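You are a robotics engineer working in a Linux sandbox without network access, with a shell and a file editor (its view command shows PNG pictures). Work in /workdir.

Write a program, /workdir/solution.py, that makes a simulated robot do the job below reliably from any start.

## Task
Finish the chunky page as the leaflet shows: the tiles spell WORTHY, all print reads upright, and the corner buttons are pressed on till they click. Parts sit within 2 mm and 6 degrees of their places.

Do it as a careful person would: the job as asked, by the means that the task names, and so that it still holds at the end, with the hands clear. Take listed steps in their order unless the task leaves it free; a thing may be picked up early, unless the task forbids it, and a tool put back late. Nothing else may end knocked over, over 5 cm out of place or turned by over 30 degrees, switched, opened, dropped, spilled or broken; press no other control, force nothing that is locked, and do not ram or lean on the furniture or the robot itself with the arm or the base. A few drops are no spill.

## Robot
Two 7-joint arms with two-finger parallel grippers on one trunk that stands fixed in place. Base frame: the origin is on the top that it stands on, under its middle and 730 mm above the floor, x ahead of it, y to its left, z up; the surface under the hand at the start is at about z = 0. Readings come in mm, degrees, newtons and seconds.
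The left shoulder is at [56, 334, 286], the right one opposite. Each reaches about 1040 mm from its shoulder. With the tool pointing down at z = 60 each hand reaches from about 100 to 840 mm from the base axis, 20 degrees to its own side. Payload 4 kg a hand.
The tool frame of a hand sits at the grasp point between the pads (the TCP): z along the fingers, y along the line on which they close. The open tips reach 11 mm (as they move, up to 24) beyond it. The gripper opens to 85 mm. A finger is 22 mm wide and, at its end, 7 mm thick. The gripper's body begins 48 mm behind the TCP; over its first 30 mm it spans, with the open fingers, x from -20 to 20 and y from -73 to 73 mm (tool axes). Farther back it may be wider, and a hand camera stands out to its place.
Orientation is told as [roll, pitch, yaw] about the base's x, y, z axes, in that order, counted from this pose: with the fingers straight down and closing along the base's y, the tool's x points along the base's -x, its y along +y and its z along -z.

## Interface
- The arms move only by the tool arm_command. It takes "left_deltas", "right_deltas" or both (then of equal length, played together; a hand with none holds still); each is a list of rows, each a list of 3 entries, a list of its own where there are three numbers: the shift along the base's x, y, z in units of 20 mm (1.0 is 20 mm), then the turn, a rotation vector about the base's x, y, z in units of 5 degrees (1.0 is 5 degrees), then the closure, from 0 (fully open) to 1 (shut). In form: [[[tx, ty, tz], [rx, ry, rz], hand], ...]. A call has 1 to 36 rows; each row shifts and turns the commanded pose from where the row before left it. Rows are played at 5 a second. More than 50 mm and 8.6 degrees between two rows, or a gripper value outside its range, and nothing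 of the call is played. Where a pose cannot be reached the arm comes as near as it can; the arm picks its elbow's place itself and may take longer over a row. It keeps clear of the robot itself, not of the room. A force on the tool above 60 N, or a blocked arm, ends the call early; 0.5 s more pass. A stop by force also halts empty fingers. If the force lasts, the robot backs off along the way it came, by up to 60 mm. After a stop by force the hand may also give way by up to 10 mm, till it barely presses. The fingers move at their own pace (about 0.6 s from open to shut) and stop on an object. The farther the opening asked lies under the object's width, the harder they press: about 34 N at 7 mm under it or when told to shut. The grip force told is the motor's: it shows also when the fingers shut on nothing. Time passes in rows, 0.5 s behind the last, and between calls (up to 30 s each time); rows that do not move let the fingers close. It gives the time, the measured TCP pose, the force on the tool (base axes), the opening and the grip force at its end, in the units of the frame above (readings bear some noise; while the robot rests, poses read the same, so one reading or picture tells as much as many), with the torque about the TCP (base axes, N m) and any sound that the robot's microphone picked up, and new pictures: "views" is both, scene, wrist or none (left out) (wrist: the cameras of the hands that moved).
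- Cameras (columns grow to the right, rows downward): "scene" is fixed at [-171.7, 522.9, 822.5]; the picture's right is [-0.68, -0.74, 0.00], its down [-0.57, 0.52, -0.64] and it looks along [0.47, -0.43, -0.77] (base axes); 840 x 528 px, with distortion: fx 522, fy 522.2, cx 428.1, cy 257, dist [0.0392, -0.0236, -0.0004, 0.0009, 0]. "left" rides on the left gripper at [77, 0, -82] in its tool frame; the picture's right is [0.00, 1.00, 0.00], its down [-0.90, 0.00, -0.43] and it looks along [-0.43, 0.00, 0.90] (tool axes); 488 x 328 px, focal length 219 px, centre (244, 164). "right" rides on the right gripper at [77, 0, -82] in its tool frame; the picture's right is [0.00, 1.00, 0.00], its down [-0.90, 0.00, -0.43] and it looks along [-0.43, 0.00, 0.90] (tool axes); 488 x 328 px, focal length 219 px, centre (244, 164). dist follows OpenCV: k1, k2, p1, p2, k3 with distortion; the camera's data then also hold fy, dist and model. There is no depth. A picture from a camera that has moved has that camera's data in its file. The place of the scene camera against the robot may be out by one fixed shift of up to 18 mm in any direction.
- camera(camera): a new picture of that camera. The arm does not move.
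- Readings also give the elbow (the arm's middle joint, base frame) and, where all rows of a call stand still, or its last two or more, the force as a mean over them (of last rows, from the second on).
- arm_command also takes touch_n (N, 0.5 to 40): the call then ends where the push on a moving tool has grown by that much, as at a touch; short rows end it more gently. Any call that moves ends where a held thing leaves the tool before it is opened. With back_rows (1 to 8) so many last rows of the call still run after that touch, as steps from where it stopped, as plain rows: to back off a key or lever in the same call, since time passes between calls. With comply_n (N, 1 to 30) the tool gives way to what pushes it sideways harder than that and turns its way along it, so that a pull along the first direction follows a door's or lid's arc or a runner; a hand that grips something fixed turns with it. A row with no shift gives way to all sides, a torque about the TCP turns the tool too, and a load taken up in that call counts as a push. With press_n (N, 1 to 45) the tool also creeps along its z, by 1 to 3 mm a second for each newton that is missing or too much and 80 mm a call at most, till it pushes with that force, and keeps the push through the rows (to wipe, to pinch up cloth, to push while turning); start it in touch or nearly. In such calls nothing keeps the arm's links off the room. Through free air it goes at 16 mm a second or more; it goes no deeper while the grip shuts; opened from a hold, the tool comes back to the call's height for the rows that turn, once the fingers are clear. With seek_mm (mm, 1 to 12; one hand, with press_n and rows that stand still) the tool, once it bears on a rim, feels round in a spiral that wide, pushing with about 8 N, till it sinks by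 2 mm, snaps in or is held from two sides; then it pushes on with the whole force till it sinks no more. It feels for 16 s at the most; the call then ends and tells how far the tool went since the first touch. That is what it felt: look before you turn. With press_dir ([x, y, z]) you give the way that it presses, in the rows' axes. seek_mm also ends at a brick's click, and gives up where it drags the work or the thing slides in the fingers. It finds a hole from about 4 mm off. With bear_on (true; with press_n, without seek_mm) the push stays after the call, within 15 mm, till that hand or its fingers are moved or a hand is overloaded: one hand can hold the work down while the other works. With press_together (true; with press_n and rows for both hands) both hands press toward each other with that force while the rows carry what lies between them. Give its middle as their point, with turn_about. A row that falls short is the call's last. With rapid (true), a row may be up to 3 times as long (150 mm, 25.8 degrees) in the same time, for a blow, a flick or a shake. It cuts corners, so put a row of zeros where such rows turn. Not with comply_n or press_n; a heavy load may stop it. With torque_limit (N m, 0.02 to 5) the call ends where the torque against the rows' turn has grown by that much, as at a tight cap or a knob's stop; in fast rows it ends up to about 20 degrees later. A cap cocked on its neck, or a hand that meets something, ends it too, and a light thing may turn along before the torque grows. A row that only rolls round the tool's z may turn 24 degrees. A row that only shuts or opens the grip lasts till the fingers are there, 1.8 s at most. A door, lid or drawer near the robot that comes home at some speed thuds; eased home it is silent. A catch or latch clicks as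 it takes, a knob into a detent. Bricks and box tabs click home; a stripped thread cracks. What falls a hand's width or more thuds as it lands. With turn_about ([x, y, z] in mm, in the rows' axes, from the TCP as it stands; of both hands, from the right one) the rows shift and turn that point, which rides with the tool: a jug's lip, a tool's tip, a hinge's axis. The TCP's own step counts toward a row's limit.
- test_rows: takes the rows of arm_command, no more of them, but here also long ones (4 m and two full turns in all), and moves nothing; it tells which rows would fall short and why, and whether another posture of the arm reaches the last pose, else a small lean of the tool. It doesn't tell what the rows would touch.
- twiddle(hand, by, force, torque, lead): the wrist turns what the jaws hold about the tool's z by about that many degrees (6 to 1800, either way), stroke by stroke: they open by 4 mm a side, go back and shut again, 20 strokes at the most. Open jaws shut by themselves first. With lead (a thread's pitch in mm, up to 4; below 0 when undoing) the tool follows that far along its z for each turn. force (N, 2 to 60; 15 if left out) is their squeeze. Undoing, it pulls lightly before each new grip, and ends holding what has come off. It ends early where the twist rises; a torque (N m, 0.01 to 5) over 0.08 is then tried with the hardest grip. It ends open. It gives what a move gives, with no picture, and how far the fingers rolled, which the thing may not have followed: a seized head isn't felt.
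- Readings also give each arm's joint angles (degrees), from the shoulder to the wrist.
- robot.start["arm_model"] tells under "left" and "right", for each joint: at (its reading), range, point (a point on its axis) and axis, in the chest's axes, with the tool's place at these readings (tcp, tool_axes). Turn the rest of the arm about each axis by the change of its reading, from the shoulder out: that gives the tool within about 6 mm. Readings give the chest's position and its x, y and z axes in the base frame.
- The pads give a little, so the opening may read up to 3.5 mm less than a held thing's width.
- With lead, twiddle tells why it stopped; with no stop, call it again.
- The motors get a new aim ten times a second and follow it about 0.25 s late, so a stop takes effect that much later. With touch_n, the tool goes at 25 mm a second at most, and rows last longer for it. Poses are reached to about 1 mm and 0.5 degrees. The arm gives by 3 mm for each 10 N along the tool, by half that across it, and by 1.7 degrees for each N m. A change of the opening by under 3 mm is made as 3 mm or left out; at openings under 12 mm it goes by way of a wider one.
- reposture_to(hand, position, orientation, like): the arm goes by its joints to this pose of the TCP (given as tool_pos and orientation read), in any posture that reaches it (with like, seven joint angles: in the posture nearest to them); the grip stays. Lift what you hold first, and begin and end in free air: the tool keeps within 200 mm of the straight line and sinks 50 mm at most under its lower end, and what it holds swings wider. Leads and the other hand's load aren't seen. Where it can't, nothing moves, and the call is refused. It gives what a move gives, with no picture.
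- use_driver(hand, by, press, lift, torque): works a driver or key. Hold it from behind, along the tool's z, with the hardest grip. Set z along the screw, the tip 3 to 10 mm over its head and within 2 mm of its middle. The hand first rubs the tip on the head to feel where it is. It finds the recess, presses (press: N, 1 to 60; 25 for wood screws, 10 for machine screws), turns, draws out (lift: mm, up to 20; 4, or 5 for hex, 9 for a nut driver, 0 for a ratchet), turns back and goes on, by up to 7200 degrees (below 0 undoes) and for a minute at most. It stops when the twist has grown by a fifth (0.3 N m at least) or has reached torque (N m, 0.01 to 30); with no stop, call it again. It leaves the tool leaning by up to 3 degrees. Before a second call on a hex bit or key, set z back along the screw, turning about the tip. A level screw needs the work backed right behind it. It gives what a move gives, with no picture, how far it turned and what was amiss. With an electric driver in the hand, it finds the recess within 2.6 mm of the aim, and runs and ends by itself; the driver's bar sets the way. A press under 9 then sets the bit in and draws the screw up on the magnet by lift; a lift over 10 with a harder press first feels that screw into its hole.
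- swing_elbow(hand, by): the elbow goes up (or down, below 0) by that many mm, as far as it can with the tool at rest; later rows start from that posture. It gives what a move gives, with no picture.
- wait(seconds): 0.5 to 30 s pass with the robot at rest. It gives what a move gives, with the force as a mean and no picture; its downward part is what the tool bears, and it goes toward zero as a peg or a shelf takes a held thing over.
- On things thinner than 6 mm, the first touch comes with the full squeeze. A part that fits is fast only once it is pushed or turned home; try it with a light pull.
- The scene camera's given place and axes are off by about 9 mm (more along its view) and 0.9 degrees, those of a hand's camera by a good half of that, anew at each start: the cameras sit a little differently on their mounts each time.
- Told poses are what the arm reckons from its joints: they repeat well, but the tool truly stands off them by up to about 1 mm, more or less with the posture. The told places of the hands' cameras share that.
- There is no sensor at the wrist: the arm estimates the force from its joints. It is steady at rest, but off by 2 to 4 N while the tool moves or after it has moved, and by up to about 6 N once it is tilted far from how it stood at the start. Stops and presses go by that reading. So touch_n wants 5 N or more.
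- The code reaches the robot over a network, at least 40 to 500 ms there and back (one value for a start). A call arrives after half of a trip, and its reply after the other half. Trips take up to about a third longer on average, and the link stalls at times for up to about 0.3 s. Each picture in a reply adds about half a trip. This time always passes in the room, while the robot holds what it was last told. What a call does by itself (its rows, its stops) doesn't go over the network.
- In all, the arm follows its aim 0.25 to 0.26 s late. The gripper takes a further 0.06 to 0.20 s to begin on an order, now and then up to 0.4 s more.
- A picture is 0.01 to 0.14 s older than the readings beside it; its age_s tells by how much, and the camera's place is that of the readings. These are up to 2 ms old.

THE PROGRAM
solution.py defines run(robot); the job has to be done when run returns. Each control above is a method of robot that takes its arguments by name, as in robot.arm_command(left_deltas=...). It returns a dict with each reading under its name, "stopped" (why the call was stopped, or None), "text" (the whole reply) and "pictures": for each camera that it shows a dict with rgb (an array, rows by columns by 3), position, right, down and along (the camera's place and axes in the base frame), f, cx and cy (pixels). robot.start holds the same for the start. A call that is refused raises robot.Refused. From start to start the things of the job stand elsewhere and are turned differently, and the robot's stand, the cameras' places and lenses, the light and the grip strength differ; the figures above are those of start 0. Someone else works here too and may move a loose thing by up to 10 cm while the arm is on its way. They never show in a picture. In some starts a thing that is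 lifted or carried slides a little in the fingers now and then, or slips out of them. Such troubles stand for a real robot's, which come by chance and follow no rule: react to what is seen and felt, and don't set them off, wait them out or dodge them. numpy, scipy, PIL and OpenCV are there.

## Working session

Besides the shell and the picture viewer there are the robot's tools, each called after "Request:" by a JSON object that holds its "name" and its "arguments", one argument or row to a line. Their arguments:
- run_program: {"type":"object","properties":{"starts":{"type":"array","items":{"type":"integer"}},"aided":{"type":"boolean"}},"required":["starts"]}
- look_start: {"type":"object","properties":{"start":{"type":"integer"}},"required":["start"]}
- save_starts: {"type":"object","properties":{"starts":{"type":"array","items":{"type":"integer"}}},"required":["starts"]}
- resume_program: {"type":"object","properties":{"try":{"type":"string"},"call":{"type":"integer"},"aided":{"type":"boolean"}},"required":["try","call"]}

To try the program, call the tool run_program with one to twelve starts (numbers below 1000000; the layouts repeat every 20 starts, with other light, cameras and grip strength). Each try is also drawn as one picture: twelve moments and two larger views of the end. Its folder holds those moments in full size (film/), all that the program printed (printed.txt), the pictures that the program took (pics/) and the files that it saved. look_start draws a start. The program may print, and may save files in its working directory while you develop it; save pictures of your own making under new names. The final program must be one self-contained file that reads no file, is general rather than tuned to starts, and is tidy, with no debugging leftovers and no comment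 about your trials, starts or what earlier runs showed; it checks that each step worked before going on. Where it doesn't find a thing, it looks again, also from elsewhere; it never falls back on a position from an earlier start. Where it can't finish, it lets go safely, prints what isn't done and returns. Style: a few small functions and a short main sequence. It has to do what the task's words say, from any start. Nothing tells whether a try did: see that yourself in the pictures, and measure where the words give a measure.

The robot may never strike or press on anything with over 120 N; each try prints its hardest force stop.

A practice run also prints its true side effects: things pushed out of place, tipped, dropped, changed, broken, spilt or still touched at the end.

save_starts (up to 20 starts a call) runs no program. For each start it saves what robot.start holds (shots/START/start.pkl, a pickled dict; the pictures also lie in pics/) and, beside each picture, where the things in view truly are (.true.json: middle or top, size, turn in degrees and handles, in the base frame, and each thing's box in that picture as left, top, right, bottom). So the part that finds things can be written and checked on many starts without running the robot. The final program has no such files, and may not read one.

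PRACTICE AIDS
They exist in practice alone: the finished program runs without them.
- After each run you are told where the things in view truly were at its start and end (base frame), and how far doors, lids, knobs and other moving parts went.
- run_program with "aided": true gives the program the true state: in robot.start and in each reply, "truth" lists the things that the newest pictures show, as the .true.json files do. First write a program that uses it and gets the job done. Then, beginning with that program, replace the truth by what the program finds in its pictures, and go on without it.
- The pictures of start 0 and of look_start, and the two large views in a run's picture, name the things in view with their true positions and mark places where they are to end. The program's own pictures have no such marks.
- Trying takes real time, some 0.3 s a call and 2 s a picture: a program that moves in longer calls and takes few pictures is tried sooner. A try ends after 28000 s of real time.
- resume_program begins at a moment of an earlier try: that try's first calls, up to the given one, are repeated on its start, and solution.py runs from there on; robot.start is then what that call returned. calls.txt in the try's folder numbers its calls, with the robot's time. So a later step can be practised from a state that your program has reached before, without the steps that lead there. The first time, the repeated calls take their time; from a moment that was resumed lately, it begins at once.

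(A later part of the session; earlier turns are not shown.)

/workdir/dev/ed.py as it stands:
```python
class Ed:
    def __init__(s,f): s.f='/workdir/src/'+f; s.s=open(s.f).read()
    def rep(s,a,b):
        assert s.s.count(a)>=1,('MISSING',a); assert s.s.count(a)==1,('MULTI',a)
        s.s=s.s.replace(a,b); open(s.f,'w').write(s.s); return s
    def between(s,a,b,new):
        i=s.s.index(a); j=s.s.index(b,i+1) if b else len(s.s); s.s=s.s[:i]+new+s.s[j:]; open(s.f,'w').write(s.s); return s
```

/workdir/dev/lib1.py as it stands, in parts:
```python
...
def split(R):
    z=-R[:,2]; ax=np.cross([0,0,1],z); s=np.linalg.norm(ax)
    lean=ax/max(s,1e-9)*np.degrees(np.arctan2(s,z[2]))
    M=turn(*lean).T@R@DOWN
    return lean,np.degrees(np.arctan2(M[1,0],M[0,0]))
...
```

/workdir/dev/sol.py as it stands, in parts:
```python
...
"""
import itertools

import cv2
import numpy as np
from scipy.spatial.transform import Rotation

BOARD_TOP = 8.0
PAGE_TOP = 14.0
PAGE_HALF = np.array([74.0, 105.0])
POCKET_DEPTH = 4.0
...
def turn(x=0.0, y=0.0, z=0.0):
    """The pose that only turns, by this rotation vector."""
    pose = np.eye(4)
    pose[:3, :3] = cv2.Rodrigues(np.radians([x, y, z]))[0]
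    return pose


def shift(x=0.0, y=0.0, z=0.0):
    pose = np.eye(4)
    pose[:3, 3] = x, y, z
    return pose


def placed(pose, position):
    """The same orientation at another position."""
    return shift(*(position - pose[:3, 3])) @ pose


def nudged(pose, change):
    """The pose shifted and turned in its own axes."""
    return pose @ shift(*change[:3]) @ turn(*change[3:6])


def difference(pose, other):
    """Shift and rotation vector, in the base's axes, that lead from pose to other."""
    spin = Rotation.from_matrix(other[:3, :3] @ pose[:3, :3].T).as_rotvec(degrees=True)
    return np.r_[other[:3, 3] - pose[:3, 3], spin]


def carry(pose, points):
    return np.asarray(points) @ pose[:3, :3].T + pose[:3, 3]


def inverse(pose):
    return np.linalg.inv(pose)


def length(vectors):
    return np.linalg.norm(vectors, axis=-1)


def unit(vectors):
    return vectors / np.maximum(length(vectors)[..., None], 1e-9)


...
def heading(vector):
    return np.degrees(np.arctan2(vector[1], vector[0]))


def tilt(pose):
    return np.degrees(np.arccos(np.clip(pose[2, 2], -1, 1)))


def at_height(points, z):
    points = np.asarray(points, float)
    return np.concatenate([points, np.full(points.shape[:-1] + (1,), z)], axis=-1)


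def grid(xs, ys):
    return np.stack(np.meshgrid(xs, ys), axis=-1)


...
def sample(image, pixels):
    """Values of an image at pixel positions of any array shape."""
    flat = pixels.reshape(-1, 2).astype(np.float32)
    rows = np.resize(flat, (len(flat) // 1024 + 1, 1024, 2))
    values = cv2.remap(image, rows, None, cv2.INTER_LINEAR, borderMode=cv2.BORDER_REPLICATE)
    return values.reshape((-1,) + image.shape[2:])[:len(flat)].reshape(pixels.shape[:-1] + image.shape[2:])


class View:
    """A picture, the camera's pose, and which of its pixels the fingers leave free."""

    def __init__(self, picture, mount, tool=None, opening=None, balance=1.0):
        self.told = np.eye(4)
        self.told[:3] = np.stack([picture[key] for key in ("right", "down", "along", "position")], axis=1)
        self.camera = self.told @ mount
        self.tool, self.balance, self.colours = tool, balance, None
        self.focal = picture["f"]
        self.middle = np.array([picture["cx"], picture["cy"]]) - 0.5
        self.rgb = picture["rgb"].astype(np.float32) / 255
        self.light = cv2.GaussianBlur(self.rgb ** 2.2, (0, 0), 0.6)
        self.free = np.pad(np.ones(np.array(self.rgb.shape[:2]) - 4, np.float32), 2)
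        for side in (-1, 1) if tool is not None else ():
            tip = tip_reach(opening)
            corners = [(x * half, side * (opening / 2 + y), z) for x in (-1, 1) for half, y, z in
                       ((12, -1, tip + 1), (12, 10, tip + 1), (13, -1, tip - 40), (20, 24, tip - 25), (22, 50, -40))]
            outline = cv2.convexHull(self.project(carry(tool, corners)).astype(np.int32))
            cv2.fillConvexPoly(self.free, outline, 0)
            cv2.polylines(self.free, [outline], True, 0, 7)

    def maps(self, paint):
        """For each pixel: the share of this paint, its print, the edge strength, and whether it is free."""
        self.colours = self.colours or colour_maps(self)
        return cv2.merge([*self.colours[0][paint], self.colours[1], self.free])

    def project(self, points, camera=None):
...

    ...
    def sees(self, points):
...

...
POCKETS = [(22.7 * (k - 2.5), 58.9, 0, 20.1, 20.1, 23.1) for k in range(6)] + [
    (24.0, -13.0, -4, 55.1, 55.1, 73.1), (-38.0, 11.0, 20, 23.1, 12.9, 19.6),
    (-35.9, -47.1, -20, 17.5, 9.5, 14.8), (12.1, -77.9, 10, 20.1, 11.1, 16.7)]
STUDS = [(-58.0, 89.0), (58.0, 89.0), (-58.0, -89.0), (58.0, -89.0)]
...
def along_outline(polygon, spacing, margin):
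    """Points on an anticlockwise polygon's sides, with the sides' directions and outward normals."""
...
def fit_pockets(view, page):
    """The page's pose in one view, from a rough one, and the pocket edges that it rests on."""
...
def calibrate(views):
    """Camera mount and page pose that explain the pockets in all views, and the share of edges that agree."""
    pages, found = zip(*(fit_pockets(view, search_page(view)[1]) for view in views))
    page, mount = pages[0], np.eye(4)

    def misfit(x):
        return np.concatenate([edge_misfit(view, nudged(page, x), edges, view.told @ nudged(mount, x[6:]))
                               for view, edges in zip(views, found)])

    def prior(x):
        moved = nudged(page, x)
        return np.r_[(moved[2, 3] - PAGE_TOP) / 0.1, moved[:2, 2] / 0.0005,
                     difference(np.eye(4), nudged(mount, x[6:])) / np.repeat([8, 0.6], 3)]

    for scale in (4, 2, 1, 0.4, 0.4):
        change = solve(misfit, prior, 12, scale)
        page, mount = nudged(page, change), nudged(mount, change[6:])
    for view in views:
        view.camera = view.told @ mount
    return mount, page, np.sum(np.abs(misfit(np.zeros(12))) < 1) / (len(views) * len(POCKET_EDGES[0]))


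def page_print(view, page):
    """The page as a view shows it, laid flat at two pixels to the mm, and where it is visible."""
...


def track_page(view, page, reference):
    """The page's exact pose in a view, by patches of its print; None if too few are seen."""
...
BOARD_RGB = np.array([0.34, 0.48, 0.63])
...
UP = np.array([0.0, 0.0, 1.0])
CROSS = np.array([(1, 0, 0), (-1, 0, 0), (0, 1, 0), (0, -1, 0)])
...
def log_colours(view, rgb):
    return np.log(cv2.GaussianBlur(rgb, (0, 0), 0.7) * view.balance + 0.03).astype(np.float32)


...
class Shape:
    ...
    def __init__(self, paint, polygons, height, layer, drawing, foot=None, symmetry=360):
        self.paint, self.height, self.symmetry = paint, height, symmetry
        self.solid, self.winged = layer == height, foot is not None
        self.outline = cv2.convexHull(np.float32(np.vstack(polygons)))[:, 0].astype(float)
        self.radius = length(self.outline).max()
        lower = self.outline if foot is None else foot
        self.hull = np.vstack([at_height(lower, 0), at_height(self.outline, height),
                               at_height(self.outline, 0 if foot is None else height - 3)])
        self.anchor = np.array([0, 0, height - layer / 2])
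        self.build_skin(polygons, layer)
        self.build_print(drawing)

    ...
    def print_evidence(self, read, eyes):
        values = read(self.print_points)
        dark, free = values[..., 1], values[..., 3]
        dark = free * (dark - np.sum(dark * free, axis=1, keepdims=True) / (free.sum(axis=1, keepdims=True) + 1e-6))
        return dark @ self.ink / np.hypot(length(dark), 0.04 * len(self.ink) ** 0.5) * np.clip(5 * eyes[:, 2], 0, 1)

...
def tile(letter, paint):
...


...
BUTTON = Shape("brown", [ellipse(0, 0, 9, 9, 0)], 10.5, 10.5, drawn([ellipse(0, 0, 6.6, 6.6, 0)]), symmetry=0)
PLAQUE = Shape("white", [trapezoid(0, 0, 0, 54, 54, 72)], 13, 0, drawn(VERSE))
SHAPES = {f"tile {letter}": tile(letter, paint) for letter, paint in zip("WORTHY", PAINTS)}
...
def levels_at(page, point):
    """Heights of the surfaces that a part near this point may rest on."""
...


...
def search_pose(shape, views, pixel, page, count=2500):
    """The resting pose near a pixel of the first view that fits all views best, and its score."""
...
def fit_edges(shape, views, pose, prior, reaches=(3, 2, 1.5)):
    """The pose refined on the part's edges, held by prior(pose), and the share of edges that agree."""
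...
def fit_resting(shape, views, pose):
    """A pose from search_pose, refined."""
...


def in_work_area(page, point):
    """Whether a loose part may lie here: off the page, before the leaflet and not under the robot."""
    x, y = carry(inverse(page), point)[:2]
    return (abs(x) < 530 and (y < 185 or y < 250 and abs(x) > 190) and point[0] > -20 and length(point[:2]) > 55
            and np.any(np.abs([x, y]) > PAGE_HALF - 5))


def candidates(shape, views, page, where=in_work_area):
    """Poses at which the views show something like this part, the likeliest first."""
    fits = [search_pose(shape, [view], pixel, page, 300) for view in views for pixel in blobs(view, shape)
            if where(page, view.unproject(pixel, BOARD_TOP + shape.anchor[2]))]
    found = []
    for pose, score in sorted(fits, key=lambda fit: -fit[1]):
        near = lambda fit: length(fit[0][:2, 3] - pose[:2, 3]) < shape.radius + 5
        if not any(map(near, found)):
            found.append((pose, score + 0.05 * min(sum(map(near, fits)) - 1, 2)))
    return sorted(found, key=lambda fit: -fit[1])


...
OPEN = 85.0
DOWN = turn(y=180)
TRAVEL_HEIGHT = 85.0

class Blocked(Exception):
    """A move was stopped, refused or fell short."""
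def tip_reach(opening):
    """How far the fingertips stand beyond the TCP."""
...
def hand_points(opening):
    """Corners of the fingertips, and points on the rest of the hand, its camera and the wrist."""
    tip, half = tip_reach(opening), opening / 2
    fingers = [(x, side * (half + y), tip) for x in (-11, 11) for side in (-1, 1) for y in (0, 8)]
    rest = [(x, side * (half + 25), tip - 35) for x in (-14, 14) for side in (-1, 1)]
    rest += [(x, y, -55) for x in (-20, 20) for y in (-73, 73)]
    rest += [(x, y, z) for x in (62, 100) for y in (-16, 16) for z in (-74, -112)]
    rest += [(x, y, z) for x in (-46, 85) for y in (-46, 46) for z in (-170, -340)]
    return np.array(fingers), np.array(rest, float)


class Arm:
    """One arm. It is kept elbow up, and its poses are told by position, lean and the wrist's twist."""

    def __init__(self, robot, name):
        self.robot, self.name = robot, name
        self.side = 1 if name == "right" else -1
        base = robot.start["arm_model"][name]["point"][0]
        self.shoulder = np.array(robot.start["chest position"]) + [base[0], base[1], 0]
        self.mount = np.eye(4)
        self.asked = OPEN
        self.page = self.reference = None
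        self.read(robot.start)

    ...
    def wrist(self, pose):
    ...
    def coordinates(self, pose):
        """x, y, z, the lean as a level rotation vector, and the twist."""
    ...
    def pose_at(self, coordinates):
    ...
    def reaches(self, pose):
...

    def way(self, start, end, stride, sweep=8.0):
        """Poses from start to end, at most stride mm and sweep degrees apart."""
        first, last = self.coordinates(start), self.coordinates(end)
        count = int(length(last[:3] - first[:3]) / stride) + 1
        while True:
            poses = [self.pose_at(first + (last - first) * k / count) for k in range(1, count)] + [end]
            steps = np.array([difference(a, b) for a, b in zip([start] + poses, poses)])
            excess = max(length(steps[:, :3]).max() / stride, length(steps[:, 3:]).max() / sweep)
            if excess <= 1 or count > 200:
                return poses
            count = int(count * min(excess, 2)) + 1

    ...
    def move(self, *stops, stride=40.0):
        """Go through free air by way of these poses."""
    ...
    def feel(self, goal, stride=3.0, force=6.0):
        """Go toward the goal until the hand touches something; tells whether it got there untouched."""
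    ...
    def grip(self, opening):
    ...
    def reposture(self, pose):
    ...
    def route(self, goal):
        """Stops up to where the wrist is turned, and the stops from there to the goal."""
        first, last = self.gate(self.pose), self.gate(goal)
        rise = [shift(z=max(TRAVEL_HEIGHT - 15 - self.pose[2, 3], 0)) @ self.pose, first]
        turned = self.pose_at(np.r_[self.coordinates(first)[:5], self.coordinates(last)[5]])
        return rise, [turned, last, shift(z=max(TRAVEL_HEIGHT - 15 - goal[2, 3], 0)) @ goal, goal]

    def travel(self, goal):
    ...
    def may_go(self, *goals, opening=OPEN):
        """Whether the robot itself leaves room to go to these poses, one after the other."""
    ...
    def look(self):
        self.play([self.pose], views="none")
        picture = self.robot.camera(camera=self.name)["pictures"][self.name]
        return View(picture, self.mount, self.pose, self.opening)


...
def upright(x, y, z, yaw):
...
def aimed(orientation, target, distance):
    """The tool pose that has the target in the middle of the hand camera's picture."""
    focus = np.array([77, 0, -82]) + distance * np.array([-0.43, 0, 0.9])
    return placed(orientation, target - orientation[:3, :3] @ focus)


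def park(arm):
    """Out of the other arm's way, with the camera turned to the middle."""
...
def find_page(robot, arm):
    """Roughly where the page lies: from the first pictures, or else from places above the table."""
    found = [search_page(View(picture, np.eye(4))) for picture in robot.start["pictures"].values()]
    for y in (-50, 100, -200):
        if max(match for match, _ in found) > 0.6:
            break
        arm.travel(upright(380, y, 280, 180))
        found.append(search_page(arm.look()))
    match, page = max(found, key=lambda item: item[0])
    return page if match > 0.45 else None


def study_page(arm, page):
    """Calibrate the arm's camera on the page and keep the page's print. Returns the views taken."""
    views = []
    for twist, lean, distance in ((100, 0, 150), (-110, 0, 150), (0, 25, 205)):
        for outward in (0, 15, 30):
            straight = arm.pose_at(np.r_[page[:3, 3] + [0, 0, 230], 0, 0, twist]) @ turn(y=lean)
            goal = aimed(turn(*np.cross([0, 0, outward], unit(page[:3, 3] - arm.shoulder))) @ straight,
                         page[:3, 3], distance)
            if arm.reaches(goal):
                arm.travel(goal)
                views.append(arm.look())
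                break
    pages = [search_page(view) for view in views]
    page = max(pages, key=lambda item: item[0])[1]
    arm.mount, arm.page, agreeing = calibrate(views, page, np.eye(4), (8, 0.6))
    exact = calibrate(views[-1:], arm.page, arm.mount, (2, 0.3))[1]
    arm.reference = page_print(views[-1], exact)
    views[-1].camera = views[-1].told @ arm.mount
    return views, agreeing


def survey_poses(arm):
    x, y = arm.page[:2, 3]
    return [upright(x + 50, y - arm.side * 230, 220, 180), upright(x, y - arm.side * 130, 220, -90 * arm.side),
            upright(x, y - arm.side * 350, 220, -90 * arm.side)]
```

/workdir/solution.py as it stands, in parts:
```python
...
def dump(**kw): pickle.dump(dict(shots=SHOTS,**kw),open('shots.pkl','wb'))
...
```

```bash
cd /workdir/dev; python - <<'E'
from ed import Ed
e=Ed('a_base.py')
e.rep('from scipy.spatial.transform','from scipy.spatial import ConvexHull\nfrom scipy.spatial.transform')
e.rep('''def nudged(''','''def above(pose, height):
    return shift(z=height) @ pose


def nudged(''')
e=Ed('d_parts.py')
e.rep('''        self.anchor = np.array''','''        self.planes = ConvexHull(self.hull).equations
        rim = np.vstack([along_outline(self.outline, 1.5, 0)[0], at_height(self.outline, 0)])
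        self.shell = np.vstack([rim + z * UP for z in np.linspace(height - 3 if self.winged else 0, height, 7)])
        self.anchor = np.array''')
e.rep('''        return dark @ self.ink / np.hypot(length(dark), 0.04 * len(self.ink) ** 0.5) * np.clip(5 * eyes[:, 2], 0, 1)''',
'''        match = dark @ self.ink / np.hypot(length(dark), 0.04 * len(self.ink) ** 0.5)
        return (match - (0.25 if self.solid and self.symmetry else 0)) * np.clip(5 * eyes[:, 2], 0, 1)''')
e.rep('''def in_work_area(''','''def search_near(shape, view, pose, axes, spread):
    """The best fitting pose about a given one, shifted and turned in these axes by about spread."""
    random, centre = np.random.default_rng(0), placed(axes, carry(pose, shape.anchor))
    steps = np.zeros((1, 6))
    for share in (1, 0.5, 0.3, 0.15, 0.08):
        steps = np.vstack([steps, np.resize(steps, (500, 6)) + random.normal(size=(500, 6)) * spread * share])
        moves = np.tile(np.eye(4), (len(steps), 1, 1))
        moves[:, :3, 3], moves[:, :3, :3] = steps[:, :3], Rotation.from_rotvec(np.radians(steps[:, 3:])).as_matrix()
        poses = centre @ moves @ inverse(centre) @ pose
        order = np.argsort(-shape.score([view], poses) + 0.01 * np.sum((steps / spread) ** 2, axis=1))
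        steps = steps[order[:5]]
    return poses[order[0]]


def in_work_area(''')
e.rep('''    """Whether a loose part may lie here: off the page, before the leaflet and not under the robot."""''','''    """Whether a loose part may lie here: about the board, before the leaflet and not under the robot."""''')
e.rep('''    return (abs(x) < 530 and (y < 185 or y < 250 and abs(x) > 190) and point[0] > -20 and length(point[:2]) > 55
            and np.any(np.abs([x, y]) > PAGE_HALF - 5))''','''    return abs(x) < 530 and y < (260 if abs(x) > 190 else 195) and point[0] > -40 and length(point[:2]) > 55


def on_page(page, points, margin=0.0):
    return np.all(np.abs(carry(inverse(page), points)[..., :2]) < PAGE_HALF + margin, axis=-1)''')
e.rep('where=in_work_area','where').rep('if where(page, view','if where(view')
e=Ed('e_arm.py')
e.rep('TRAVEL_HEIGHT = 85.0','TRAVEL_HEIGHT = 80.0')
e.between('    """Corners of the fingertips','class Arm','''    """Points on the fingers, and on the rest of the hand, its camera and the wrist."""
    tip, half = tip_reach(opening), opening / 2
    fingers = [(x, side * (half + y), tip - back) for x in np.linspace(-11, 11, 7) for side in (-1, 1)
               for back in (0, 4, 8, 13, 19, 26, 35) for y in (0, 7 + back ** 2 / 70)]
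    rest = [(x, y, -55) for x in (-20, 20) for y in (-73, 0, 73)]
    rest += [(x, y, z) for x in (62, 100) for y in (-16, 16) for z in (-74, -112)]
    rest += [(x, y, z) for x in (-46, 85) for y in (-46, 46) for z in (-170, -340)]
    return np.array(fingers), np.array(rest, float)


def lifted(pose):
    """The pose, raised if need be till the hand and what it holds pass over all parts."""
    return above(pose, max(52 - carry(pose, np.vstack(hand_points(20)))[:, 2].min(), 0))


''')
e.rep('self.asked = OPEN\n        self.page','self.asked, self.balance = OPEN, 1.0\n        self.page')
e.rep('''[shift(z=max(TRAVEL_HEIGHT - 15 - self.pose[2, 3], 0)) @ self.pose, first]''','[lifted(self.pose), first]')
e.rep('''shift(z=max(TRAVEL_HEIGHT - 15 - goal[2, 3], 0)) @ goal, goal]''','lifted(goal), goal]')
e.rep('View(picture, self.mount, self.pose, self.opening)','View(picture, self.mount, self.pose, self.opening, self.balance)')
e.rep('''    def way(self''','''    def has_room(self, pose, opening=OPEN):
        """Whether the hand reaches this pose, above the parts, before the leaflet and within the work area."""
        rest = carry(pose, hand_points(opening)[1])
        x, y, _ = carry(inverse(self.page), rest).T
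        leaflet = (y > 180 + 0.42 * rest[:, 2]) & (np.abs(x) < 270)
        return self.reaches(pose) and rest[:, 2].min() > 27 and np.abs(x).max() < 590 and not leaflet.any()

    def way(self''')
e=Ed('f_setup.py')
e.between('    pages = [search_page','def survey_poses','''    mount, page, agreeing = calibrate(views)
    if agreeing < 0.7:
        raise Blocked(f"the {arm.name} camera doesn't show the page's pockets clearly")
    arm.mount, arm.page = mount, page
    arm.reference = page_print(views[-1], fit_pockets(views[-1], page)[0])
    board = carry(page, at_height(grid(np.r_[-130:-90:4, 90:130:4], np.arange(-100, 101, 4)), BOARD_TOP - PAGE_TOP))
    shades = [sample(view.rgb, view.project(board[view.sees(board)])) for view in views]
    arm.balance = BOARD_RGB / np.mean([np.median(shade, axis=0) for shade in shades], axis=0)
    for view in views:
        view.balance = arm.balance
    return views


''')
e.between('def survey_poses',None,'''def survey(arm, again=False):
    """Views over the arm's side of the table; when asked again, from other places."""
    side, views = arm.side, []
    places = [(50, 230, 180), (0, 130, -90 * side), (0, 350, -90 * side), (-20, 370, 90 * side)]
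    if again:
        places = [(-40, 60, 30 * side), (20, 330, 0), (110, 400, 180), (60, 60, 180), (-60, 150, 180)]
    for ahead, aside, yaw in places:
        options = [upright(arm.page[0, 3] + ahead + more, arm.page[1, 3] - side * aside, 200 if again else 220,
                           yaw + turned) for more in (0, 50) for turned in (0, 25, -25)]
        goal = next((pose for pose in options if arm.has_room(pose) and arm.may_go(pose)), None)
        if goal is not None:
            arm.travel(goal)
            views.append(arm.look())
    return views


def look_at(arm, point, earlier=()):
    """A close view of a point, from a side that the earlier views don't have."""
    twist_now, options = arm.coordinates(arm.pose)[5], []
    leans = [(0, 0)] + [(lean, way) for lean in (15, 30) for way in np.radians(range(0, 360, 45))]
    for twist, (lean, way), distance in itertools.product(range(-150, 151, 30), leans, (165, 220)):
        straight = arm.pose_at(np.r_[point + 300 * UP, 0, 0, twist])
        pose = aimed(turn(lean * np.cos(way), lean * np.sin(way)) @ straight, point, distance)
        eye = unit(carry(pose, CAMERA) - point)
        alike = sum(max(eye @ unit(view.camera[:3, 3] - point) - 0.6, 0) for view in earlier)
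        cost = lean + distance / 3 + abs(twist - twist_now) / 20 + 400 * alike + 300 * max(0.8 - eye[2], 0)
        options.append((cost, pose))
    ranked = (pose for _, pose in sorted(options, key=lambda option: option[0]))
    roomy = (pose for pose in ranked if arm.has_room(pose) and carry(pose, hand_points(OPEN)[0])[:, 2].min() > 48)
    goal = next((pose for pose in itertools.islice(roomy, 40) if arm.may_go(pose)), None)
    if goal is None:
        raise Blocked("no place to look from")
    arm.travel(goal)
    return arm.look()


''')
e.rep('focus = np.array([77, 0, -82]) + distance','focus = CAMERA + distance')
Ed('e_arm.py').rep('DOWN = turn','CAMERA = np.array([77.0, 0.0, -82.0])\nDOWN = turn')
E
cat > ../src/g_grasp.py <<'E'
# ---------------------------------------------------------------- planning a grasp

Found = namedtuple("Found", "shape pose views")
Plan = namedtuple("Plan", "cost arm tool width opening target")


def closing_turns(shape, for_page):
    """Turns of the hand against a part. On the page, the fingers have to pass between its neighbours."""
    if shape is BUTTON:
        return range(0, 360, 15)
    if for_page:
        return (90, 270) if shape is PLAQUE else (0, 180)
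    return np.arange(0, 360, 7.5 if shape.winged else 90)


def fingertips(shape, yaw, pitch):
    """The pose of the point between the fingertips, in the part's axes."""
    tips = turn(z=yaw) @ turn(y=pitch) @ DOWN
    if not shape.winged:
        return above(tips, shape.height / 2)
    across = shape.outline @ tips[:2, 1]
    middle = shape.outline[[across.argmin(), across.argmax()]].mean(axis=0)
    middle = middle * (yaw % 180 != 0) + tips[:2, 1] * ((across.min() + across.max()) / 2 - middle @ tips[:2, 1] * (yaw % 180 != 0))
    return shift(*middle, shape.height - 1.5) @ tips @ shift(z=3.5 if pitch == 0 else 5)


def contact(shape, tips):
    """The fingertips centred on the part, its width between them, and how doubtful that hold is."""
    points = carry(inverse(tips), shape.shell)
    across = points[:, 1]
    points = points[(np.abs(points[:, 0]) < 10.5) & (points[:, 2] < -1.5)]
    if len(points) < 20:
        return tips, 0, np.inf
    low, high = points[:, 1].min(), points[:, 1].max()
    first, second = points[points[:, 1] < low + 0.4], points[points[:, 1] > high - 0.4]
    apart = np.maximum(np.maximum(first.min(axis=0) - second.max(axis=0), second.min(axis=0) - first.max(axis=0)), 0)
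    skew = np.degrees(np.hypot(apart[0], apart[2]) / (high - low))
    depth = -max(first[:, 2].min(), second[:, 2].min())
    missed = 0 if shape.winged else np.ptp(across) - (high - low)
    doubt = 2 * skew + 10 * max(4.5 - depth, 0) + 30 * missed + length(tips[:2, 3])
    return tips @ shift(y=(low + high) / 2), high - low, doubt if skew < 20 else np.inf


def ground(found, page, points):
    """Heights of what lies under these points near a part: the table, the board or the page."""
    level = carry(found.pose, found.shape.hull)[:, 2].min()
    heights = np.full(len(points), 0.0 if level < 4 else BOARD_TOP)
    for view, offset in itertools.product(found.views if level < 4 else (), 2 * CROSS):
        pixels = view.project(at_height(points[:, :2], BOARD_TOP) + offset)
        heights[sample(view.maps("board"), pixels)[:, [0, 3]].min(axis=1) > 0.7] = BOARD_TOP
    return np.where(on_page(page, points, 12), PAGE_TOP + 1, heights)


def clearance(points, others):
    """About how far these points keep from the other parts."""
    planes = [carry(inverse(pose), points) @ shape.planes[:, :3].T + shape.planes[:, 3] for shape, pose in others]
    return min([distances.max(axis=1).min() for distances in planes], default=np.inf)


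def holds(found, page, others, for_page, rest=None):
    """Ways to take a part: cost, tool pose, width and opening. rest is the orientation to set it down in."""
    shape, pose = found.shape, found.pose
    for yaw, pitch in itertools.product(closing_turns(shape, for_page), [0] if for_page else range(-180, 180, 15)):
        tips = fingertips(shape, yaw, pitch)
        leans = [tilt(other @ tips @ DOWN) for other in (pose, np.eye(4) if rest is None else rest)]
        if max(leans) > 64 or abs((pose @ tips)[2, 1]) > 0.5:
            continue
        width = np.ptp(shape.shell @ tips[:3, 1])
        fingers = hand_points(width)[0] - tip_reach(width) * UP
        fingers = np.vstack([fingers, fingers + np.sign(fingers) * [0, 4, 0]])
        if rest is not None:
            lack = 1.2 + carry(rest, shape.hull)[:, 2].min() - carry(rest @ tips, fingers)[:, 2].min()
            tips = shift(*rest[2, :3] * max(lack, 0)) @ tips
        points = carry(pose @ tips, fingers)
        lack = max(np.max(1.2 + ground(found, page, points) - points[:, 2]), 0)
        tips, width, doubt = contact(shape, shift(*pose[2, :3] * lack) @ tips)
        if doubt > 60 or for_page and lack > 1:
            continue
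        tool = pose @ tips @ shift(z=-tip_reach(width))
        for play in (12, 9, 7, 5):
            room = clearance(carry(tool, hand_points(width + play)[0]), others)
            if room > 2.5:
                break
        crowding = 12 - play + 25 * max(2.5 - room, 0)
        yield doubt + crowding + 0.4 * leans[0] + 0.2 * leans[1], tool, width, width + play


def plans_for_page(arms, found, others, place):
    """Plans that take a part which lies flat straight to its place."""
    if tilt(found.pose) > 3:
        return
    shape = found.shape
    for cost, tool, width, opening in holds(found, arms[0].page, others, True):
        for arm, spin in itertools.product(arms, range(0, 360, shape.symmetry or 360)):
            spins = [spin]
            if shape is BUTTON:
                spins = [angle - heading((inverse(found.pose) @ tool)[:, 1]) for angle in (0, 180, 20, 160, 200, 340)]
            for rank, angle in enumerate(spins):
                target = place @ turn(z=angle)
                seat = arm.page @ target @ inverse(found.pose) @ tool
                if arm.has_room(tool, opening) and arm.has_room(above(seat, 30), width):
                    twists = np.array([arm.coordinates(pose)[5] for pose in (arm.pose, tool, seat)])
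                    effort = np.abs(np.diff(twists)).sum() / 60 + 3 * (rank > 1) + 25 * (arm is not arms[0])
                    yield Plan(cost + effort, arm, tool, width, opening, target)


def plans_for_board(arms, found, others, place, spots):
    """Plans that set a part down upright on the open board; an overturned one is first laid on its side."""
    shape = found.shape
    rests = [np.eye(4)] if tilt(found.pose) < 125 else [turn(x=90), turn(x=-90), turn(y=90), turn(y=-90)]
    for rest in rests:
        for cost, tool, width, opening in holds(found, arms[0].page, others, False, rest):
            for arm in [arm for arm in arms if arm.has_room(tool, opening)]:
                options = itertools.product(spots, (0, 30, -30, 60, -60, 90, -90, 120, -120, 150, -150, 180))
                for rank, (spot, yaw) in enumerate(options):
                    target = placed(turn(z=yaw) @ arm.page @ place @ rest, spot)
                    target = above(target, BOARD_TOP - carry(target, shape.hull)[:, 2].min())
                    down = target @ inverse(found.pose) @ tool
                    if arm.has_room(down, opening) and arm.has_room(lifted(down), opening):
                        yield Plan(cost + rank + 10 * (arm is not arms[0]), arm, tool, width, opening, target)
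                        break


def free_spots(page, views, near):
    """Places beside the page where the views show only bare board all round, the best first."""
    disc = grid(*[np.arange(-56, 57, 4)] * 2).reshape(-1, 2)
    disc = at_height(disc[length(disc) < 57], 0)
    spots = carry(page, at_height(grid(np.r_[-300:-149:25, 150:301:25], np.arange(-70, 101, 25)), -6)).reshape(-1, 3)
    rated = []
    for spot in spots:
        view = next((view for view in views[::-1] if length(view.camera[:3, 3] - spot) < 450
                     and view.sees(spot + disc).all()), None)
        if view is not None:
            covered = np.mean(sample(view.maps("board"), view.project(spot + disc))[:, 0] < 0.3)
            rated.append((4000 * covered + length(spot - page[:3, 3]) + 0.2 * length(spot - near), spot))
    return [spot for _, spot in sorted(rated, key=lambda item: item[0])[:4]]


E
cat > ../src/h_hands.py <<'E'
# ---------------------------------------------------------------- handling a part

def is_holding(arm):
    return arm.squeeze > 3 and arm.opening > arm.asked - 1


def close_on(arm, shape, width):
    """Close the fingers on a part: firmly, or on a butterfly just enough to carry it."""
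    arm.grip(width - (2.2 if shape.winged else 7))
    for _ in range(2 if shape.winged else 0):
        if arm.squeeze < 4.5:
            arm.grip(arm.asked - 3.1)
    if not is_holding(arm) or abs(arm.opening - width) > (7 if shape.winged else 3):
        raise Blocked("the fingers didn't close on the part")


def let_go(arm, play=6.0):
    """Open a little and draw the fingers back."""
    arm.grip(min(arm.opening + play, OPEN))
    arm.move(arm.pose @ shift(z=-16), stride=15)
    arm.move(lifted(arm.pose))


def pick(plan, found):
    """Take a part, after a last look from just above it. Returns its pose in the tool's axes."""
    arm, shape = plan.arm, found.shape
    arm.asked = plan.opening
    arm.travel(plan.tool @ shift(z=-32))
    view = arm.look()
    seen = search_near(shape, view, found.pose, np.eye(4), [2, 2, 0.01, 0.01, 0.01, 3])
    if tilt(found.pose) < 3 and shape.score([view], seen[None])[0] < least_score(shape) - 0.2:
        raise Blocked("the part is no longer where it was seen")
    pose = fit_resting(shape, [view] + [other for other in found.views if other.arm is arm], seen)
    held = inverse(plan.tool) @ found.pose
    tool = pose @ inverse(held) if shape.symmetry else shift(*(pose - found.pose)[:3, 3]) @ plan.tool
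    arm.move(tool @ shift(z=-16), stride=20)
    arm.feel(tool, force=7)
    if length(difference(arm.pose, tool)[:3]) > 2.5:
        raise Blocked("the fingers met something on the way down")
    held = inverse(arm.pose) @ tool @ held
    close_on(arm, shape, plan.width)
    arm.move(above(arm.pose, 12), stride=10)
    return shift(y=(inverse(plan.tool) @ found.pose - held)[1, 3]) @ held


def set_down(arm, held, target):
    tool = target @ inverse(held)
    arm.travel(above(tool, 25))
    arm.feel(above(tool, -4))
    if arm.pose[2, 3] > tool[2, 3] + 7:
        raise Blocked("something lies where the part was to be set down")
    arm.move(above(arm.pose, 0.5))
    let_go(arm, 8)


def see_in_hand(arm, shape, held, touching):
    """The page's pose and the held part's pose in the tool's axes, from one picture.

    held is what is expected; touching tells that the part stands on the page's face."""
    view = arm.look()
    page = track_page(view, arm.page, arm.reference)
    if page is None or not is_holding(arm):
        raise Blocked("the page or the part in the hand can't be seen")
    best = (-np.inf, held)
    for spread, handicap in (([0.7, 0.7, 0.5, 0.5, 0.5, 1.5], 0), ([4, 0.7, 3, 0.5, 5, 1.5], 0.1)):
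        start = inverse(view.tool) @ search_near(shape, view, view.tool @ held, view.tool, spread)
        centre = start if handicap else held

        def prior(pose):
            change = difference(centre @ shift(*shape.anchor), inverse(view.tool) @ pose @ shift(*shape.anchor))
            gap = carry(inverse(page) @ pose, shape.hull)[:, 2].min()
            return np.r_[change / np.minimum(spread, [1.5, 1, 1, 0.3, 1, 2]), gap / 0.1 * touching]

        pose, _ = fit_edges(shape, [view], view.tool @ start, prior)
        score = shape.score([view], pose[None])[0] - handicap
        best = max(best, (score, inverse(view.tool) @ pose), key=lambda item: item[0])
    return page, best[1]


def insert(arm, shape, held, target):
    """Line the held part up with its place by sight and lower it in; after meeting the rim, look and try anew."""
    arm.travel(above(arm.page @ target @ inverse(held), 22))
    touching, drift = False, np.zeros(3)
    for attempt in range(8):
        page, held = see_in_hand(arm, shape, held, touching)
        arm.page = page if attempt == 0 else arm.page
        seat = page @ target @ inverse(held)
        if tilt(seat @ DOWN) > 10:
            raise Blocked("the part has slid too far in the fingers")
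        aim = shift(*-drift) @ seat
        arm.move(above(aim, 9), stride=10)
        arm.feel(above(aim, -3), stride=2)
        miss = difference(seat, arm.pose)[:3]
        if miss[2] < 1.5:
            return
        touching, drift = shape is not BUTTON and miss[2] < 5.5, drift + 0.8 * miss * [1, 1, 0]
    raise Blocked("the part doesn't go into its place")


def press_button(arm):
    """Press the button between the fingers on till it clicks."""
    for force in (25, 45):
        arm.play([arm.pose] * 10, press_n=force)
        if "click" in arm.reply["text"]:
            return True
    return False


E
cat > ../src/i_job.py <<'E'
# ---------------------------------------------------------------- the job

Step = namedtuple("Step", "name shape place")
STEPS = [Step(name, shape, shift(x, y, -POCKET_DEPTH) @ turn(z=angle))
         for (name, shape), (x, y, angle, *_) in zip(SHAPES.items(), POCKETS)]
STEPS += [Step(f"button {k + 1}", BUTTON, shift(x, y)) for k, (x, y) in enumerate(STUDS)]


def least_score(shape):
    """The score under which a close view isn't taken to show this part."""
    return 1.5 if shape is BUTTON else 1.2 if shape.solid else 1.7


class Job:
    def __init__(self, robot):
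        self.robot = robot
        self.arms = [Arm(robot, "right"), Arm(robot, "left")]
        self.views, self.done = [], []

    @property
    def arm(self):
        """The arm at work; the other one is parked."""
        return self.arms[0]

    def use(self, arm):
        if arm is not self.arm:
            park(self.arm)
            self.arms.reverse()

    def prepare(self):
        for arm in self.arms:
            arm.reposture(arm.pose_at([370, arm.pose[1, 3], 260, 0, 0, 90]))
        page = find_page(self.robot, self.arm)
        if page is None:
            raise Blocked("the page wasn't found")
        for arm in self.arms:
            arm.page = page
        park(self.arms[1])
        for arm in list(self.arms):
            self.use(arm)
            self.views += study_page(arm, page) + survey(arm)
            page = arm.page

    def seated(self):
        return [(step.shape, self.arm.page @ step.place) for step in self.done]

    def is_loose(self, point):
        """Whether something seen at this point may be a part that is still to be done."""
        return in_work_area(self.arm.page, point) and all(
            length((point - pose[:3, 3])[:2]) > 0.6 * shape.radius + 4 for shape, pose in self.seated())

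    def parts_near(self, view, point, radius, shapes):
        """The parts of these shapes that a view shows near a point: (score, shape, pose), the likeliest first."""
        where = lambda other: length((other - point)[:2]) < radius and self.is_loose(other)
        fits = [(score, shape, pose) for shape in shapes
                for pose, score in candidates(shape, [view], self.arm.page, where)]
        return sorted(fits, key=lambda fit: -fit[0])

    def inspect(self, shape, point):
        """Look closely for a part near a point. Returns it and its neighbours, or None."""
        side = 1 if point[1] < self.arm.page[1, 3] else -1
        if abs(point[1] - self.arm.page[1, 3]) > 110 or point[0] < 150:
            self.use(next(arm for arm in self.arms if arm.side == side))
        arm = self.arm
        arm.asked = OPEN
        views = [look_at(arm, at_height(point[:2], 15))]
        loose = {step.shape for step in STEPS if step not in self.done}
        fits = self.parts_near(views[0], point, 130, loose)
        beaten = lambda fit: any(other[0] > fit[0] and other[0] > least_score(other[1]) and
                                 length((other[2] - fit[2])[:2, 3]) < fit[1].radius for other in fits)
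        fits = [fit for fit in fits if not beaten(fit)]
        mine = [fit for fit in fits if fit[1] is shape and fit[0] > least_score(shape) - 0.6]
        if not mine:
            return None
        score, _, pose = max(mine, key=lambda fit: fit[0] - length(fit[2][:2, 3] - point[:2]) / 300)
        middle = carry(pose, shape.anchor)
        if length((middle - point)[:2]) > 35:
            views = [look_at(arm, middle)]
        while True:
            pose, _ = search_pose(shape, views, views[0].project(middle), arm.page)
            scores = [shape.score([view], pose[None])[0] for view in views]
            clear = tilt(pose) < 1 and min(scores) > max(least_score(shape), 1.6)
            if len(views) == 3 or clear and len(views) >= min(len(levels_at(arm.page, middle)), 2):
                break
            views.append(look_at(arm, carry(pose, shape.anchor), views))
        self.views += views
        if max(scores) < least_score(shape):
            return None
        others = [(kind, other) for score, kind, other in fits
                  if score > least_score(kind) and length((other - pose)[:2, 3]) > shape.radius]
        return Found(shape, fit_resting(shape, views, pose), views), others + self.seated()

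    def leads(self, shape, last_seen):
        """Points to look for a part at: where it was last, then what the surveys show, then new surveys."""
        if last_seen is not None:
            yield last_seen
        for again in (None, True, False):
            if again is not None:
                self.views = []
                for arm in list(self.arms):
                    self.use(arm)
                    self.views += survey(arm, again)
            where = lambda point: self.is_loose(point) and (again is not None or not on_page(self.arm.page, point, 8))
            for pose, score in candidates(shape, self.views, self.arm.page, where)[:6]:
                if score > 1.0:
                    yield carry(pose, shape.anchor)

    def find(self, shape, last_seen):
        for point in self.leads(shape, last_seen):
            try:
                sighting = self.inspect(shape, point)
            except Blocked:
                continue
            if sighting:
                return sighting
        return None

    def choose(self, step, found, others):
        """The best plan that the robot has room for, and whether it leads to the page."""
        spots = free_spots(self.arm.page, self.views, found.pose[:3, 3])
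        for for_page in (True, False):
            plans = (plans_for_page(self.arms, found, others, step.place) if for_page else
                     plans_for_board(self.arms, found, others, step.place, spots))
            for plan in sorted(plans, key=lambda plan: plan.cost)[:40]:
                if (plan.cost < 60 or not for_page) and plan.arm.may_go(
                        plan.tool @ shift(z=-32), plan.tool, opening=plan.opening):
                    return plan, for_page
        raise Blocked("no way to take the part")

    def is_in_place(self, step, view):
        page = track_page(view, self.arm.page, self.arm.reference)
        if page is None:
            return False
        goal = page @ step.place
        pose = search_near(step.shape, view, goal, goal, [1.5, 1.5, 0.01, 0.01, 0.01, 3])
        miss = difference(goal, pose)
        return (step.shape.score([view], pose[None])[0] > least_score(step.shape) and length(miss[:2]) < 1.3
                and (abs(miss[5]) < 5 or step.shape is BUTTON))

    def recover(self):
        """After a mishap: set down what is still held, and lift the hand clear."""
        arm = self.arm
        if is_holding(arm):
            arm.move(lifted(arm.pose))
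            spot = free_spots(arm.page, self.views, arm.pose[:3, 3])[0]
            arm.travel(arm.pose_at(np.r_[spot[:2], 70, 0, 0, np.clip(arm.coordinates(arm.pose)[5], -150, 150)]))
            arm.feel(above(arm.pose, -42))
        let_go(arm)

    def finish(self, step):
        """Bring one part to its place; tells whether it is there."""
        last_seen = None
        for _ in range(8):
            sighting = self.find(step.shape, last_seen)
            if sighting is None:
                return False
            found, others = sighting
            try:
                plan, for_page = self.choose(step, found, others)
                self.use(plan.arm)
                held = pick(plan, found)
                if not for_page:
                    set_down(plan.arm, held, plan.target)
                else:
                    insert(plan.arm, step.shape, held, plan.target)
                    clicked = step.shape is not BUTTON or press_button(plan.arm)
                    let_go(plan.arm, 5)
                    if clicked and self.is_in_place(step, plan.arm.look()):
                        return True
            except Blocked as trouble:
                self.recover()
            last_seen = carry(self.arm.pose, 40 * UP)
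        return False


E
cat > ../src/z_run.py <<'E'
def run(robot):
    job = Job(robot)
    try:
        job.prepare()
        for step in STEPS:
            if job.finish(step):
                job.done.append(step)
        park(job.arm)
    except Blocked as trouble:
        print("Stopped:", trouble)
    missing = [step.name for step in STEPS if step not in job.done]
    print("Not done: " + ", ".join(missing) if missing else "The page is finished.")
E
python - <<'E'
from ed import Ed
Ed('a_base.py').rep('import itertools\n','import itertools\nfrom collections import namedtuple\n')
Ed('e_arm.py').rep('''        return View(picture, self.mount, self.pose, self.opening, self.balance)''','''        return View(picture, self)''')
e=Ed('b_view.py')
e.between('    def __init__(self, picture','        self.focal','''    def __init__(self, picture, arm=None):
        self.told = np.eye(4)
        self.told[:3] = np.stack([picture[key] for key in ("right", "down", "along", "position")], axis=1)
        self.arm, self.colours = arm, None
        self.camera, self.tool = (self.told, None) if arm is None else (self.told @ arm.mount, arm.pose)
''')
e.rep('''for side in (-1, 1) if tool is not None else ():
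            tip = tip_reach(opening)
            corners = [(x * half, side * (opening / 2 + y), z)''','''for side in (-1, 1) if arm else ():
            tip = tip_reach(arm.opening)
            corners = [(x * half, side * (arm.opening / 2 + y), z)''').rep('carry(tool, corners)','carry(self.tool, corners)')
Ed('d_parts.py').rep('view.balance','view.arm.balance')
Ed('f_setup.py').rep('''    for view in views:
        view.balance = arm.balance
''','').rep('View(picture, np.eye(4))','View(picture)')
E
cat > rec.py <<'E'


# ---- dev recorder
import pickle, time, traceback, sys
SHOTS=[]; LOGF=open('log.txt','w'); CLOCK=[0]; T0=time.time()
def fmt(x):
    if isinstance(x,np.ndarray): return '['+' '.join('%.2f'%v if abs(v)<20 else '%.0f'%v for v in x.ravel())+']'
    return '%.2f'%x if isinstance(x,float) else str(x)
def log(*a): print('%4d'%CLOCK[0],*map(fmt,a),file=LOGF,flush=True)
def ps(P): return np.r_[P[:3,3].round(),round(heading(P[:,0])),round(tilt(P))].astype(int).tolist()
class Spy:
    def __init__(s,r): s._r=r; s.start=r.start; s.Refused=r.Refused; s.truth=r.start.get('truth'); s.n=0
    def __getattr__(s,k):
        fn=getattr(s._r,k)
        def call(**kw):
            s.n+=1
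            try: rep=fn(**kw)
            except s.Refused as e: log('   ! refused',k,str(e)[:200]); raise
            CLOCK[0]=rep.get('clock',CLOCK[0])
            if rep.get('truth'): s.truth=rep['truth']
            ex=[l[:150] for l in rep['text'].split('\n') if not l.startswith(('left_','right_','chest','clock','left joints','right joints','taken','stops so','every row','hardest','stopped'))]
            st=rep.get('stopped') or ''
            if k!='test_rows' and (ex or st and not('touch_n' in kw and 'touch' in st)): log('   !',k,'call',s.n,st[:130],ex)
            if rep.get('pictures'): s.pic=rep['pictures']
            return rep
        return call
TAG=['']
def wrap_(owner,name,after):
    g=globals(); fn=getattr(owner,name) if owner else g[name]
    def w(*a,**k):
        old=TAG[0]
        if name!='look': TAG[0]=name
        try: r=fn(*a,**k)
        finally: TAG[0]=old
        after(r,*a,**k); return r
    setattr(owner,name,w) if owner else g.__setitem__(name,w)
def _look(v,self):
    p=dict(self.robot.pic[self.name]); p['rgb']=cv2.imencode('.png',p['rgb'])[1]; v.id=len(SHOTS)
    SHOTS.append(dict(tag=TAG[0],hand=self.name,pic=p,tool=self.pose,w=self.opening,truth=self.robot.truth,mount=self.mount,page=self.page,balance=self.balance,t=self.reply['clock']))
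wrap_(Arm,'look',_look)
_bi=Blocked.__init__
def _binit(s,*a): _bi(s,*a); log('  BLOCKED',str(a[0])[:150],'in',[f.name for f in traceback.extract_stack()[-6:-1] if f.name!='w'][-3:],'shot',len(SHOTS)-1)
Blocked.__init__=_binit
NAME={v:k for k,v in SHAPES.items()}; NAME[BUTTON]='button'
wrap_(None,'study_page',lambda r,arm,page: log('calib',arm.name,len(r),ps(arm.page),difference(np.eye(4),arm.mount)))
wrap_(None,'survey',lambda r,arm,*a: log('survey',arm.name,len(r),a))
wrap_(Job,'inspect',lambda r,s,sh,pt: log(' inspect',NAME[sh],pt[:2].round(),s.arm.name,'shot',len(SHOTS)-1,None if r is None else (ps(r[0].pose),[round(float(sh.score([v],r[0].pose[None])[0]),2) for v in r[0].views],[NAME[k] for k,p in r[1] if length((p-r[0].pose)[:2,3])<70])))
wrap_(Job,'choose',lambda r,s,*a: log(' plan','page' if r[1] else 'board',r[0].arm.name,'cost',r[0].cost,'w',r[0].width,r[0].opening,'lean',round(tilt(r[0].tool@DOWN)),'' if r[1] else (ps(r[0].target),round(tilt(r[0].target@inverse(a[1].pose)@r[0].tool@DOWN)))))
wrap_(None,'close_on',lambda r,arm,sh,w: log(' grip',arm.asked,arm.opening,arm.squeeze))
def _sih(r,arm,sh,held,touching):
    SHOTS[-1].update(page_seen=r[0],held=r[1],expected=held,shape=NAME[sh]); c=lambda h:h@shift(*sh.anchor)
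    log('  hand shot',len(SHOTS)-1,int(touching),difference(c(held),c(r[1])),'page',difference(arm.page,r[0])[[0,1,2,5]])
wrap_(None,'see_in_hand',_sih)
def _feel(r,arm,goal,**k):
    log('  feel','free' if r else 'touch',difference(goal,arm.pose)[[0,1,2,5]],'F',arm.force)
wrap_(Arm,'feel',_feel)
wrap_(None,'press_button',lambda r,arm: log(' press',r,arm.pose[2,3],arm.force))
wrap_(Job,'is_in_place',lambda r,s,st,v: log(' in place',r,'shot',v.id))
wrap_(Job,'finish',lambda r,s,st: log('==',st.name,r,'real',int(time.time()-T0)))
_run=run
def run(robot):
    spy=Spy(robot); J=[]; init=Job.__init__
    def _init(s,r): init(s,r); J.append(s)
    Job.__init__=_init
    try: _run(spy)
    except Exception: log(traceback.format_exc()); print('EXC')
    pickle.dump(dict(shots=SHOTS,arms={a.name:dict(mount=a.mount,page=a.page,reference=a.reference,balance=a.balance) for a in J[0].arms}),open('shots.pkl','wb'))
E
cat > mk.sh <<'E'
#!/bin/bash
cd /workdir; cat src/[a-z]_*.py > dev/sol.py; cat dev/sol.py dev/rec.py $1 > solution.py; cd /tmp; python -c "import sys; sys.path.insert(0,'/workdir'); import solution"
E
./mk.sh
```

```text
(no output)
```

Request:
{"name": "run_program", "arguments": {
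  "starts": [21]
}}

```text
start 21: the program ran to its end; ended at 1510 s after 926 calls; force stops 0; side effects: none; picture: runs/011_start21/film.png
truly, at the start (base frame, mm): pink letter tile middle [241.0, 475.0, 15.0], turned -118.0 degrees; orange letter tile middle [449.0, 222.0, 15.0], turned 135.0 degrees; yellow letter tile middle [385.0, 392.0, 15.0], turned 104.0 degrees; green letter tile middle [281.0, 275.0, 15.0], turned 152.0 degrees; teal letter tile middle [225.0, 302.0, 15.0], turned -117.0 degrees; blue letter tile middle [381.0, 351.0, 15.0], turned 110.0 degrees; verse plaque middle [440.0, 407.0, 15.0], turned -4.0 degrees; large chunky butterfly middle [457.0, -71.0, 16.0], turned 95.0 degrees; small chunky butterfly middle [379.0, -192.0, 16.0], turned 88.0 degrees; gold chunky butterfly middle [476.0, -174.0, 16.0], turned 136.0 degrees; corner button middle [355.0, -95.0, 13.0], turned -56.0 degrees; corner button middle [332.0, -246.0, 13.0], turned 97.0 degrees; corner button middle [240.0, -228.0, 13.0], turned -38.0 degrees; corner button middle [181.0, -129.0, 5.0], turned -56.0 degrees; chunky page middle [335.0, 80.0, 14.0], turned -90.0 degrees; blue project board middle [355.0, 80.0, 8.0], turned -90.0 degrees
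truly, at the end (base frame, mm): pink letter tile middle [396.0, 136.0, 17.0], turned -91.0 degrees; orange letter tile middle [396.0, 114.0, 17.0], turned 90.0 degrees; yellow letter tile middle [395.0, 91.0, 17.0], turned -91.0 degrees; green letter tile middle [395.0, 68.0, 17.0], turned -90.0 degrees; teal letter tile middle [395.0, 45.0, 17.0], turned 89.0 degrees; blue letter tile middle [394.0, 23.0, 17.0], turned -91.0 degrees; verse plaque middle [322.0, 56.0, 17.0], turned -95.0 degrees; large chunky butterfly middle [349.0, 118.0, 18.0], turned -71.0 degrees; small chunky butterfly middle [290.0, 117.0, 18.0], turned -110.0 degrees; corner button middle [425.0, 137.0, 19.0], turned -44.0 degrees; corner button middle [433.0, 24.0, 22.0], turned 111.0 degrees; corner button middle [447.0, 134.0, 17.0], turned 145.0 degrees; corner button middle [181.0, -129.0, 5.0], turned -56.0 degrees; blue project board middle [355.0, 80.0, 8.0], turned -90.0 degrees; chunky page middle [335.0, 80.0, 14.0], turned -91.0 degrees; page leaflet middle [627.0, 80.0, 133.0], turned -90.0 degrees
Stopped: the pose is out of reach
Not done: button 1, button 2, button 3, button 4
```

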